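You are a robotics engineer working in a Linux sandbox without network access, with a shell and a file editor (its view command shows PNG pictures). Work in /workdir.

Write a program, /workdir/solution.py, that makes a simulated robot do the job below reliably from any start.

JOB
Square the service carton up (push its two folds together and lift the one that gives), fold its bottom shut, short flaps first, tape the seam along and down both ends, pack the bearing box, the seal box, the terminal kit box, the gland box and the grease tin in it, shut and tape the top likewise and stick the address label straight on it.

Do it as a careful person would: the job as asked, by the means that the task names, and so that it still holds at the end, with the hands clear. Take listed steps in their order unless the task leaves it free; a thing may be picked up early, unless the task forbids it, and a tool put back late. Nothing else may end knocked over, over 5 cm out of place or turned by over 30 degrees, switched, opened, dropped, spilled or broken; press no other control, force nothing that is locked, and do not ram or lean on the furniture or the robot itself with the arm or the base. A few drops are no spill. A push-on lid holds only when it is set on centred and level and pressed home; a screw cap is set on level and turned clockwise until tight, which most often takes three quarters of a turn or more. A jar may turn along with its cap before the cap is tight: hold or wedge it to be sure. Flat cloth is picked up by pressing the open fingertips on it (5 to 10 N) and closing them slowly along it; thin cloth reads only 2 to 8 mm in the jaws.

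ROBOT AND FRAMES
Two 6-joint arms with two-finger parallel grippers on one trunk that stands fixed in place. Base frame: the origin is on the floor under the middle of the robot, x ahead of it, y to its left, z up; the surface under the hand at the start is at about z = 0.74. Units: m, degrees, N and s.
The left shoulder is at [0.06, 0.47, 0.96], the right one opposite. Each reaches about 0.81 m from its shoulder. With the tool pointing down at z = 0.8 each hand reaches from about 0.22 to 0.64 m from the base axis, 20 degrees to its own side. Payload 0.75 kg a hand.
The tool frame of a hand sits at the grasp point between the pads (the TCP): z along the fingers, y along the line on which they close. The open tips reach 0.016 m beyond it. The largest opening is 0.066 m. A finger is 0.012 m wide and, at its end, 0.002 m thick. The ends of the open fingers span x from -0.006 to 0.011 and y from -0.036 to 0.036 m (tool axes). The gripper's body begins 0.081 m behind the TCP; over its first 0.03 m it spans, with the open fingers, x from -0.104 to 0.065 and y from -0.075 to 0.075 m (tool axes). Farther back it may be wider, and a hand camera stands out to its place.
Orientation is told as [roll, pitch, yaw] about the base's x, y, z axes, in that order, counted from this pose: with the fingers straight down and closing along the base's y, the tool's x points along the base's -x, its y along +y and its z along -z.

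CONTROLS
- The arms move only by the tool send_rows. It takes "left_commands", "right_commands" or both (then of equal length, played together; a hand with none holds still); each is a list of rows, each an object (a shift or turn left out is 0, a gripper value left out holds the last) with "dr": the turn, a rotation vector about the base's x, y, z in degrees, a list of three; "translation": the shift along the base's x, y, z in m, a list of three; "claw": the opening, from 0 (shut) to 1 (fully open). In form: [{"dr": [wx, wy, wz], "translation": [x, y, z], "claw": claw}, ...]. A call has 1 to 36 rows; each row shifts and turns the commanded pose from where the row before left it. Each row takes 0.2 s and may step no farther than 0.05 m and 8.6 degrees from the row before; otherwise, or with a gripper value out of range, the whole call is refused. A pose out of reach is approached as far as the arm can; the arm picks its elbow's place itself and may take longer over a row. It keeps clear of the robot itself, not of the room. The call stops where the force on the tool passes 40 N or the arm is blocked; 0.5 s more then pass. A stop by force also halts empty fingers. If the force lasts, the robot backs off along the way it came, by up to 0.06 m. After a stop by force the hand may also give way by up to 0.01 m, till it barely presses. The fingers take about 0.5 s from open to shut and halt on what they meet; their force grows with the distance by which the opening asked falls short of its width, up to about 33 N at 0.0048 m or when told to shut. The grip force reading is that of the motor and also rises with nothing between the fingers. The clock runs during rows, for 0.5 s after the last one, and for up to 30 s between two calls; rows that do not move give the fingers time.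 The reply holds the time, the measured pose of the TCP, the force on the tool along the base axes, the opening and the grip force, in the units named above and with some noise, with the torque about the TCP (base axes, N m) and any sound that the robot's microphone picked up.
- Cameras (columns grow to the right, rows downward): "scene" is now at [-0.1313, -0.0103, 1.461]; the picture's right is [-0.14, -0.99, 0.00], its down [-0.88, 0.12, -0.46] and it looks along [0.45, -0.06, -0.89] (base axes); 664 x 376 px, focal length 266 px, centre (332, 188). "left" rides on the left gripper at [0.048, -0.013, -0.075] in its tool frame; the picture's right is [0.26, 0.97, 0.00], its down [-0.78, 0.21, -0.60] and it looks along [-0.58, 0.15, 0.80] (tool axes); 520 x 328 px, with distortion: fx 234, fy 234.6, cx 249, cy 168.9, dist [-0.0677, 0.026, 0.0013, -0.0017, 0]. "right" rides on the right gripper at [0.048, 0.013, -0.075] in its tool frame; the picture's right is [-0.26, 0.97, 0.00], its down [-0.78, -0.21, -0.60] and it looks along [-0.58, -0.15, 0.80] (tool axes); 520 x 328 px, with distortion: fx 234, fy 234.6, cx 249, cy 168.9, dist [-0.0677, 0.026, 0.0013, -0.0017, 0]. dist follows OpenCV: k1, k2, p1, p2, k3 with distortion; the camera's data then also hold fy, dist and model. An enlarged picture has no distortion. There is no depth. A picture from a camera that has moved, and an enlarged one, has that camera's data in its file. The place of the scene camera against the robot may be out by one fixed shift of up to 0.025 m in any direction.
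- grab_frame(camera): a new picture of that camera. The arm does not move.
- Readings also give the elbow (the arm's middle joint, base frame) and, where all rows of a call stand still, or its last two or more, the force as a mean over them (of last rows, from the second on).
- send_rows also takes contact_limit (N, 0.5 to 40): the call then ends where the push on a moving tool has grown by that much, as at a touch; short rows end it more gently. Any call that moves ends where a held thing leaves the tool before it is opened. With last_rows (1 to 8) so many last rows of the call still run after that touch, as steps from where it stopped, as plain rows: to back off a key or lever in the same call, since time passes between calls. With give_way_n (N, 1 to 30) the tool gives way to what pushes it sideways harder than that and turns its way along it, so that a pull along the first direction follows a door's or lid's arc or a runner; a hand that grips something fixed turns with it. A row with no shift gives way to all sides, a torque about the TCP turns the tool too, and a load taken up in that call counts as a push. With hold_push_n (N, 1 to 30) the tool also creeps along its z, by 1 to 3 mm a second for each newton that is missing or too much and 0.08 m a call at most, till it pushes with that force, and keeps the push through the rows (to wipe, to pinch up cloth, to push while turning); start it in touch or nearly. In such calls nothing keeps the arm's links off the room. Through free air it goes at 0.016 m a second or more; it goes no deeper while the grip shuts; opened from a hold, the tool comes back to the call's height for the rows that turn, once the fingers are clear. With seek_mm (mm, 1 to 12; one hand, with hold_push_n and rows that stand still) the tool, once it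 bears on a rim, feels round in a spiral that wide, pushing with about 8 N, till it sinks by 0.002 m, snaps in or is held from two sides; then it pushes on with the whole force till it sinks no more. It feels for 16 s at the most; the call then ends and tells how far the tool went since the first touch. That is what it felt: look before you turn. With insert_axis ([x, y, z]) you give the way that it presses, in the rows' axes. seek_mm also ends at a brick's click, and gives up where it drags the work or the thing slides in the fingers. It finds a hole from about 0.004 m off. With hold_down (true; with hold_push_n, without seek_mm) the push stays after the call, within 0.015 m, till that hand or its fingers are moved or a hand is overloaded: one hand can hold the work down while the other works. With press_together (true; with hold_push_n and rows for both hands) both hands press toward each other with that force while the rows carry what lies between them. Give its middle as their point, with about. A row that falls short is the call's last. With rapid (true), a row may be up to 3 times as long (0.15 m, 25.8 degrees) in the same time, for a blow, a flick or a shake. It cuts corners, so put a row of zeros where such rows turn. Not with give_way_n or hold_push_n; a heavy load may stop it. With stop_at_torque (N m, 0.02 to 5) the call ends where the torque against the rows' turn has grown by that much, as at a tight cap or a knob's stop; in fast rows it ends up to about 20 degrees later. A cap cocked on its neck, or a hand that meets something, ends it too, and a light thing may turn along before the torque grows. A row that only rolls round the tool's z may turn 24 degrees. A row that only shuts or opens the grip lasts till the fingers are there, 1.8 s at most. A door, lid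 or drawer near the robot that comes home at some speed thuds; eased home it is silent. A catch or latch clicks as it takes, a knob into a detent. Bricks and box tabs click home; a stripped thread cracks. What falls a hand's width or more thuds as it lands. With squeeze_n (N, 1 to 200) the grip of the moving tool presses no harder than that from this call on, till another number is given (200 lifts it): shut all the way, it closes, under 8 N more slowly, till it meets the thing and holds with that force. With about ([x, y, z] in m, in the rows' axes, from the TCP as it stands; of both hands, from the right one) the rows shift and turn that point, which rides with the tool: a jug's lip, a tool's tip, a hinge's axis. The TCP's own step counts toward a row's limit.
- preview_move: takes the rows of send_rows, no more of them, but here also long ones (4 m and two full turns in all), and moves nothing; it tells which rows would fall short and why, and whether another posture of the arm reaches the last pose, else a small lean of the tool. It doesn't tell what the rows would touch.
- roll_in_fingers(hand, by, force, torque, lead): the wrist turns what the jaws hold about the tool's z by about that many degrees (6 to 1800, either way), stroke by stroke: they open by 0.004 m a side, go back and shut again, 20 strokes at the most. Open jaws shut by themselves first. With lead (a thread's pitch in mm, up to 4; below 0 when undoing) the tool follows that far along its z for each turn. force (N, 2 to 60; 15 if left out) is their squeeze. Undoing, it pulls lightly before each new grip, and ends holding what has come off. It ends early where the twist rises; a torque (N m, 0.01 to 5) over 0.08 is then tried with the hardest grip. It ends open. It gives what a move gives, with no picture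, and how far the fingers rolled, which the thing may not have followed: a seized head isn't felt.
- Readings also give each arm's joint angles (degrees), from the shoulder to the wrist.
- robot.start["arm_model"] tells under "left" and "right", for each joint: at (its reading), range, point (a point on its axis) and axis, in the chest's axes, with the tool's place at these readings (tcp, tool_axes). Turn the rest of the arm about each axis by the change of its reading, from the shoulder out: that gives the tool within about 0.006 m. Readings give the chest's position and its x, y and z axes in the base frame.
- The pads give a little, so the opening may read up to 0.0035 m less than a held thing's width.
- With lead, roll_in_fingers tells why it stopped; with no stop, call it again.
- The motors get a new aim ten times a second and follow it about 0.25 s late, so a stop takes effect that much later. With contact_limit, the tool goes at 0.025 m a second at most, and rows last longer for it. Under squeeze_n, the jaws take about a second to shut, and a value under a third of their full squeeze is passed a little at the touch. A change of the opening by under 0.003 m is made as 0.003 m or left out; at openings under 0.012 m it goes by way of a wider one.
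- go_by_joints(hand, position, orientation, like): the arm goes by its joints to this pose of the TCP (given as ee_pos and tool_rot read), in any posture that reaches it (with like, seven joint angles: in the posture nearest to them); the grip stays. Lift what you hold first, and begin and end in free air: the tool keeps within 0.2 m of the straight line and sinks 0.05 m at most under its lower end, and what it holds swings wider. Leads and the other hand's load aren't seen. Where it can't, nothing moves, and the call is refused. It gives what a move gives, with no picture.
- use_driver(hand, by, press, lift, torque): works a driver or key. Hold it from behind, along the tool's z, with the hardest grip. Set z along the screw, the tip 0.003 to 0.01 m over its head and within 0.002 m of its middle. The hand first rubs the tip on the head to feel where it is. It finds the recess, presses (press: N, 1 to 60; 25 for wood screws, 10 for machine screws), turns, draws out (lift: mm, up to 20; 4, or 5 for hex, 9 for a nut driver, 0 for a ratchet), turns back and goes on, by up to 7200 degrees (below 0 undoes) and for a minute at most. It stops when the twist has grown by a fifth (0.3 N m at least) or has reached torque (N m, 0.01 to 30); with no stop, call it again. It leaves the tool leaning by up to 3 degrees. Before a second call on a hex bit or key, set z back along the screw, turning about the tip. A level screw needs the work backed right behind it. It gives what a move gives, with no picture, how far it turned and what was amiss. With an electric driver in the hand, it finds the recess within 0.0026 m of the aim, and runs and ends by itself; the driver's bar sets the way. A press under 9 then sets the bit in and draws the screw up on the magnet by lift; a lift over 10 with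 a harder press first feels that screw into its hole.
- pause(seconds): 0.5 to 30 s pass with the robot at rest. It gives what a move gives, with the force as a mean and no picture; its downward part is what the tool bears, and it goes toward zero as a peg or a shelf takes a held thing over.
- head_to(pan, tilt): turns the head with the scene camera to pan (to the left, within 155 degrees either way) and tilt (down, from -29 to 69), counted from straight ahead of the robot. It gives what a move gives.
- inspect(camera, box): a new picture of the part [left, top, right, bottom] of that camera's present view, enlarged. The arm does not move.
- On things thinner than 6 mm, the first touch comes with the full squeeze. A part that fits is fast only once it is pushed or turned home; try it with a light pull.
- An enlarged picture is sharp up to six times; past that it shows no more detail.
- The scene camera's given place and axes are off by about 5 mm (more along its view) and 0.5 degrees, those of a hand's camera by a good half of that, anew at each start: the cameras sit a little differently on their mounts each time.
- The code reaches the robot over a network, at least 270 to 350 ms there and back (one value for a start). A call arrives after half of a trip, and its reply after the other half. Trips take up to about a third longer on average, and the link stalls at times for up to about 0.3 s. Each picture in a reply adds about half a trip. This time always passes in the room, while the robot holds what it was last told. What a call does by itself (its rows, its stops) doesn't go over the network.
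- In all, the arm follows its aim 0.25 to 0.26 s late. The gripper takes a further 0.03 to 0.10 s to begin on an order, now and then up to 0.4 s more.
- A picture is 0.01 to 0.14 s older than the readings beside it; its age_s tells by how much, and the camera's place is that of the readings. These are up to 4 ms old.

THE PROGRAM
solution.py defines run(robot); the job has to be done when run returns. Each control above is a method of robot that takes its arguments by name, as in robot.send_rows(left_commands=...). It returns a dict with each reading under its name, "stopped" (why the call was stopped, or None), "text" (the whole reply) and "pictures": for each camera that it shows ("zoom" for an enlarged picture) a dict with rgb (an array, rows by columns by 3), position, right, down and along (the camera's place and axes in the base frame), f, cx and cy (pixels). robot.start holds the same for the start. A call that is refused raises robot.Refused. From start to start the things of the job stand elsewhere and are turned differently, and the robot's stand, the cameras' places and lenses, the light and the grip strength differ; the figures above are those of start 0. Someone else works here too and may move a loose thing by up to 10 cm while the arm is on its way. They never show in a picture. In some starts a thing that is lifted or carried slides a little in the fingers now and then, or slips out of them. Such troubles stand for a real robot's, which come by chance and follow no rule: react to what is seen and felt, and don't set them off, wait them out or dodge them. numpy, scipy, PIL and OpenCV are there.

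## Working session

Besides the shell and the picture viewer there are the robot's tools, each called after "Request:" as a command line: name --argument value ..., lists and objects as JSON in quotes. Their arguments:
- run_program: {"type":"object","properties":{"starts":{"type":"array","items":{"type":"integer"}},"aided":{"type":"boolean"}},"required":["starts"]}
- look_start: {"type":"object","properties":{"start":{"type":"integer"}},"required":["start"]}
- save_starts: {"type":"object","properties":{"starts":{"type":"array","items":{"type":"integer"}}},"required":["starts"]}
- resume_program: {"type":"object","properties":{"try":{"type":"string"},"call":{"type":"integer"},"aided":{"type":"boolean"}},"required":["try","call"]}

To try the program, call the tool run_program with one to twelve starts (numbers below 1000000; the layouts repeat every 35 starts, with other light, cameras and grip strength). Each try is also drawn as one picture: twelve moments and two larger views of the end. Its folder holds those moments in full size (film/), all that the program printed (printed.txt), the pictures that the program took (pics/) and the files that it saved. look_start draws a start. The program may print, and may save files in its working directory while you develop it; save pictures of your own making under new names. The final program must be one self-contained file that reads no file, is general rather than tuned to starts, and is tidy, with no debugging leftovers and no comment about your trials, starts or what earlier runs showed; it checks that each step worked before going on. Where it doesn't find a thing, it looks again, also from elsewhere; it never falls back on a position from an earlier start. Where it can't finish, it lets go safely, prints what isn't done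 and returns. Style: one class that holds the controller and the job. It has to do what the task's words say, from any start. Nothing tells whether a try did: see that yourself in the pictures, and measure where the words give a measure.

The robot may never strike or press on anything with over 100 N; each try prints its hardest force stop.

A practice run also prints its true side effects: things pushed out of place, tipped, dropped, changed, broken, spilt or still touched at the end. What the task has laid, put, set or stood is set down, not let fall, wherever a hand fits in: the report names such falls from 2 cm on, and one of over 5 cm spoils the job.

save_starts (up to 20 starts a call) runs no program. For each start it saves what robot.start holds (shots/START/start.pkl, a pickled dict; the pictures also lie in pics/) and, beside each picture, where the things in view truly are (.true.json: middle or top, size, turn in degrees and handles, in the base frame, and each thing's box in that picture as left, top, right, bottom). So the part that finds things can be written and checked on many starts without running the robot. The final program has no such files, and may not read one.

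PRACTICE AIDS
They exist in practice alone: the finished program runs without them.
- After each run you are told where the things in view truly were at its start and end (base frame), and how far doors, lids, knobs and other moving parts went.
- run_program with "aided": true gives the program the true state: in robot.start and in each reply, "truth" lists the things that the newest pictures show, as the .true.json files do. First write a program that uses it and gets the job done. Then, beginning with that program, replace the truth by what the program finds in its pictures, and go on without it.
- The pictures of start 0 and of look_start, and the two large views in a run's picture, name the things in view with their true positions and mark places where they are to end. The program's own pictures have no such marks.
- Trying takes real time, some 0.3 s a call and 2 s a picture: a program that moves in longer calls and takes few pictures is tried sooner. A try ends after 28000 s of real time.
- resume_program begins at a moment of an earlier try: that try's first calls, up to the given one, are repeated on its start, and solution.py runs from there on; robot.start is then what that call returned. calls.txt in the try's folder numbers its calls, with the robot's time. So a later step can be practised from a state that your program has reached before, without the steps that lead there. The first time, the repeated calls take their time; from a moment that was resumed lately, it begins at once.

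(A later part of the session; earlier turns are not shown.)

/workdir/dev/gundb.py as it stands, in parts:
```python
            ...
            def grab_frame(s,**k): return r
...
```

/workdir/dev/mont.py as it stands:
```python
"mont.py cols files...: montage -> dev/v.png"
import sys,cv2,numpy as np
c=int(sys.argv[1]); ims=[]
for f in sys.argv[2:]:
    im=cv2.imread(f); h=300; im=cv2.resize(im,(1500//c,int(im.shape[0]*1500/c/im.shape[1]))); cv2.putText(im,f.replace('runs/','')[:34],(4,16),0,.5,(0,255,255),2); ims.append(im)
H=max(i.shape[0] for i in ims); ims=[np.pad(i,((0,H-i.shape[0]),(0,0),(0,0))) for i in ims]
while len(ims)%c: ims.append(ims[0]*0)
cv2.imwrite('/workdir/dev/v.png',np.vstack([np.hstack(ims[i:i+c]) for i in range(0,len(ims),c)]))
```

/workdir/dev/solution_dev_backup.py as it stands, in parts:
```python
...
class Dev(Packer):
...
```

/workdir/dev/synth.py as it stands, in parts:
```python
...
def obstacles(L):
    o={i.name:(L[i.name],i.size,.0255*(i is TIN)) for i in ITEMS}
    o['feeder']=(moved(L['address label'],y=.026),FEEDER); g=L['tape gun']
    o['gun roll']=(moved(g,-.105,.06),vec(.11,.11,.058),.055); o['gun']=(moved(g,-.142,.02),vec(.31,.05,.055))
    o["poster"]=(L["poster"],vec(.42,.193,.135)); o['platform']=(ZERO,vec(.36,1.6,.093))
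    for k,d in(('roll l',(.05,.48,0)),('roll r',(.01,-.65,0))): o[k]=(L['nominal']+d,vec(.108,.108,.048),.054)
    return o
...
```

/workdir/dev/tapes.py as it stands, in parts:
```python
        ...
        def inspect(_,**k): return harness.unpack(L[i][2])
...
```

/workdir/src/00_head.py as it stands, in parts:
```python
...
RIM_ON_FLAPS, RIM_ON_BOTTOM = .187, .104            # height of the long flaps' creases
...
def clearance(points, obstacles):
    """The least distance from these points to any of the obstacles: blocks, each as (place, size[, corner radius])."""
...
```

```bash
cd /workdir && sed -n '/STEP 13/,/roll at/p' runs/132_start125/dbg.txt | cut -c1-160; grep -n "def clearance" -A14 src/00_head.py; cat > /tmp/x.py <<'E'
_old=Dev.crowding
def _c(s,points,margin):
    if margin in(.012,.02) and s.rim==RIM_ON_FLAPS and s.gun_home is not None:
        print(margin,{k:round(c,3) for k,o in s.obstacles.items() if (c:=clearance(points,[o]))<margin},file=sys.__stdout__)
        if not hasattr(s,'said'): s.said=1; print({k:np.round(o[0],3).tolist() for k,o in s.obstacles.items()},file=sys.__stdout__)
    return _old(s,points,margin)
Dev.crowding=_c
E
timeout 100 python3 dev/go.py 132_start125 13 375 -x /tmp/x.py 2>&1 | head -27 | cut -c1-500
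cat > solution.py <<'E'
def run(robot):
    s = robot.start
    for h in ('left', 'right'):
        print(h, s[h + '_ee_pos'], s[h + '_tool_rot'], s[h + '_opening'], s[h + '_gripper_force'])
    robot.inspect(camera='scene', box=[240, 90, 430, 200]); robot.grab_frame(camera='left'); robot.grab_frame(camera='right')
E
```

```text
[367] STEP 13 lay_on_end t 722.2
[373] tape gun [640m -442m 9.8] 615m 960m | [496m -413m 769m 10 0]
[373] roll at 20m [147m 145m 143m 141m 139m 141m 143m 145m 147m 110m 98m 139m]
143:def clearance(points, obstacles):
144-    """The least distance from these points to any of the obstacles: blocks, each as (place, size[, corner radius])."""
145-    def distance(place, size, rounding=0.):
146-        local = (points - spot(place)) @ rz(place[2])
147-        beyond = np.abs(local[:, :2]) - size[:2] / 2 + rounding
148-        aside = np.linalg.norm(np.maximum(beyond, 0), axis=1) + np.minimum(beyond.max(1), 0) - rounding
149-        return np.maximum(aside, local[:, 2] - size[2]).min()
150-
151-    return min(distance(*obstacle) for obstacle in obstacles)
152-
153-
154-def moved(place, x=0., y=0.):
155-    return place + rz(place[2]) @ vec(x, y, 0)
156-
157-
0.012 {'address label': np.float64(-0.011)}
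{'platform': [0.0, 0.0, 0.0], 'bearing box': [0.325, 0.236, 73.414], 'seal box': [0.426, 0.269, 83.344], 'terminal kit box': [0.424, 0.154, 171.024], 'gland box': [0.316, 0.407, 342.47], 'address label': [0.568, 0.194, 278.129], 'left spare roll': [0.438, 0.473, 0.0], 'grease tin': [0.25, -0.375, 271.477], 'right spare roll': [0.399, -0.67, 0.0], 'roll on the gun': [0.526, -0.4, 9.786], 'tape gun': [0.497, -0.446, 9.786]}
0.02 {}
0.012 {'address label': np.float64(-0.011)}
0.02 {}
0.012 {'address label': np.float64(-0.011)}
0.02 {}
0.012 {'address label': np.float64(-0.011)}
0.02 {}
0.012 {'address label': np.float64(-0.011)}
0.02 {}
0.012 {'address label': np.float64(-0.011)}
0.02 {}
0.012 {'address label': np.float64(-0.011)}
0.02 {}
0.012 {'address label': np.float64(-0.011)}
0.02 {}
0.012 {'address label': np.float64(-0.011)}
0.02 {}
0.012 {'address label': np.float64(-0.002)}
0.02 {'terminal kit box': np.float64(0.012)}
0.012 {'address label': np.float64(0.008)}
0.02 {'terminal kit box': np.float64(0.003), 'address label': np.float64(0.016)}
0.012 {}
0.02 {'terminal kit box': np.float64(-0.003), 'address label': np.float64(0.007)}
0.012 {'address label': np.float64(-0.011)}
0.02 {}
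```

Request:
resume_program --try "131_start125" --call 377

```text
start 125: the program ran to its end; ended at 813 s after 3 calls; force stops 0; side effects: none; picture: runs/133_start125/film.png
truly, at the start (base frame, m): service carton middle [0.355, -0.041, 0.742], turned -84.0 degrees; bearing box middle [0.331, 0.234, 0.757], turned 73.0 degrees; service carton inside top [0.311, -0.045, 0.828], turned -84.0 degrees; seal box middle [0.432, 0.267, 0.752], turned 83.0 degrees; terminal kit box middle [0.429, 0.152, 0.758], turned 171.0 degrees; gland box middle [0.322, 0.403, 0.756], turned -18.0 degrees; grease tin middle [0.255, -0.371, 0.758], turned -88.0 degrees; address label middle [0.557, 0.189, 0.815], turned -82.0 degrees; service carton left bottom flap middle [0.262, -0.015, 0.749], turned to 0.0 degrees (shut 90.0, open 0.0); service carton front bottom flap middle [0.262, -0.051, 0.742], turned to 0.0 degrees (shut 90.0, open 0.0); service carton left wall middle [0.351, -0.006, 0.749], turned to 2.0 degrees (shut 90.0, open 0.0); service carton back bottom flap middle [0.279, -0.22, 0.752], turned to 0.0 degrees (shut 90.0, open 0.0); service carton left top flap middle [0.441, 0.003, 0.749], turned to 0.0 degrees (shut 90.0, open 0.0); service carton back wall middle [0.373, -0.21, 0.752], turned to 178.0 degrees (shut 90.0, open 0.0); service carton front top flap middle [0.448, -0.031, 0.742], turned to 0.0 degrees (shut 90.0, open 0.0); label feeder middle [0.583, 0.193, 0.777], turned -82.0 degrees
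truly, at the end (base frame, m): service carton middle [0.447, -0.054, 0.863], turned 78.0 degrees; bearing box middle [0.331, 0.234, 0.757], turned 73.0 degrees; service carton inside top [0.509, 0.021, 0.867], turned 78.0 degrees; seal box middle [0.432, 0.267, 0.752], turned 83.0 degrees; terminal kit box middle [0.441, 0.171, 0.758], turned 169.0 degrees; grease tin middle [0.255, -0.371, 0.758], turned -88.0 degrees; address label middle [0.557, 0.189, 0.815], turned -82.0 degrees; service carton front top flap middle [0.355, -0.033, 0.863], turned to 1.5 degrees (shut 90.0, open 0.0); service carton back top flap middle [0.392, 0.134, 0.864], turned to 1.2 degrees (shut 90.0, open 0.0); service carton left top flap middle [0.376, 0.045, 0.985], turned to 0.0 degrees (shut 90.0, open 0.0); service carton back wall middle [0.483, 0.115, 0.864], turned to 92.3 degrees (shut 90.0, open 0.0); service carton right top flap middle [0.378, 0.054, 0.742], turned to 0.1 degrees (shut 90.0, open 0.0); service carton left wall middle [0.464, 0.026, 0.985], turned to 87.7 degrees (shut 90.0, open 0.0); service carton front bottom flap middle [0.505, -0.023, 0.865], turned to 90.1 degrees (shut 90.0, open 0.0); service carton left bottom flap middle [0.509, 0.016, 0.942], turned to 90.5 degrees (shut 90.0, open 0.0); service carton back bottom flap middle [0.524, 0.062, 0.862], turned to 90.1 degrees (shut 90.0, open 0.0)
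truly, parts that move: service carton left bottom flap turns from 90 (shut) to 0 (open) degrees: 0 at the start, -38.3 to 151.8 on the way, 90.5 at the end; service carton front bottom flap turns from 90 (shut) to 0 (open) degrees: 0 at the start, -0.7 to 90.4 on the way, 90.1 at the end; service carton left wall turns from 90 (shut) to 0 (open) degrees: 2 at the start, 2 to 135 on the way, 87.7 at the end; service carton back bottom flap turns from 90 (shut) to 0 (open) degrees: 0 at the start, 0 to 90.4 on the way, 90.1 at the end; service carton left top flap turns from 90 (shut) to 0 (open) degrees: 0 at the start, 0 to 0 on the way, 0 at the end; service carton back wall turns from 90 (shut) to 0 (open) degrees: 178 at the start, 45 to 178 on the way, 92.3 at the end; service carton front top flap turns from 90 (shut) to 0 (open) degrees: 0 at the start, -2 to 3.2 on the way, 1.5 at the end; service carton back top flap turns from 90 (shut) to 0 (open) degrees: 0 at the start, -1.2 to 4.1 on the way, 1.2 at the end
left [0.3058, 0.1111, 0.8907] [-3.5, -66.6, -4.9] 0.0 25.9
right [0.3094, -0.0671, 0.8915] [1.0, -66.7, -2.7] 0.0 21.7
```

```bash
cd /workdir && cp dev/final_v5.py solution.py; R=$(ls -d runs/*_start125 | tail -1); python3 dev/mont.py 3 $(ls $R/pics/*.png | tail -3); grep -h "gripped" -B0 runs/132_start125/dbg.txt | tail -1 | cut -c1-200
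```

```text
[414] gripped 3m 2m | lag -3 -1 -1; -0 1 1; | [472m 18m 866m 89 88] bb=90 bt=-3 fb=90 lb=91 rb=91 rw=88
```

View /workdir/dev/v.png

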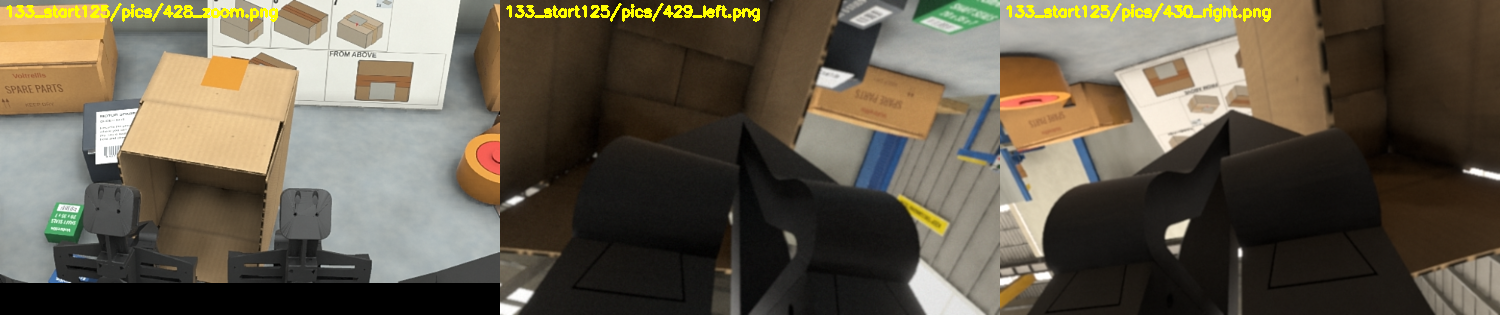

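```bash
cd /workdir && cmp solution.py dev/final_v5.py && echo SAME && python3 -m py_compile solution.py && echo COMPILES && wc -l solution.py && grep -nE '#dev|\.log\(|\.note\(|self\.seen|open\(|truth|pickle|imwrite|np\.save|np\.load' solution.py | head -20; grep -nE '^class |^def |^import |^from ' solution.py; grep -niE '#.*(start [0-9]|trial|earlier run|try [0-9])' solution.py | head
```

```text
SAME
COMPILES
2066 solution.py
7:import re
8:from collections import namedtuple
9:from contextlib import suppress
10:from itertools import product
12:import cv2
13:import numpy as np
14:from scipy.ndimage import gaussian_filter1d
15:from scipy.optimize import minimize
16:from scipy.spatial.transform import Rotation
19:def vec(*values):
60:def unit(v):
64:def cos_sin(angle):
68:def bearing(v):
72:def wrap(angle, period=360):
76:def spin(rotation_vector):
80:def rotvec(matrix):
84:def rz(angle):
88:def aim(heading, lean=0., roll=0.):
93:def at(point, rotation, force=ZERO, offset=TIP):
99:def shifted(pose, by=ZERO, force=ZERO):
103:def facing(hand, eye, target, roll=0.):
110:def blend(a, b, share):
115:def steps_between(a, b, shift, turn):
119:def lowest(pose):
123:def falls_short(text):
129:def hand_points(opening):
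138:def swept(poses, opening):
143:def clearance(points, obstacles):
154:def moved(place, x=0., y=0.):
158:def shoulder(hand):
162:def stretch(hand, pose):
167:def forward(hand, joints):
179:def jacobian(hand, joints):
185:def inverse(hand, pose, wrist_bend=1):
202:def block(xs, ys, zs):
206:def drum(x, y, radius, zs):
213:def spot(place, height=0.):
217:def placed(shape, place):
222:def flat_carton():
229:def swing(angle):
235:def lying_carton(half, slant=0.):
240:def standing_carton(rim, flaps):
250:def crease(wall, rim):
254:def project(view, points):
259:def in_sight(view, pixels):
266:def sample(image, pixels):
273:def silhouette(pixels, shape, size):
283:def edge_marks(view, shape, tint, reach):
317:def confirmed(view, shape, tint):
323:def fit_outline(model, guess, doubt, reach):
340:def tan(colours):
346:def hued(hue, spread, saturation):
353:def grey(colours):
357:def print_shades(item, points):
367:def fit_print(view, item, top, doubt):
423:def gun_rotation(yaw, pitch, roll=90):
427:def gun_shift(start, end):
432:class Trouble(Exception):
436:class Packer:
2065:def run(robot):
```

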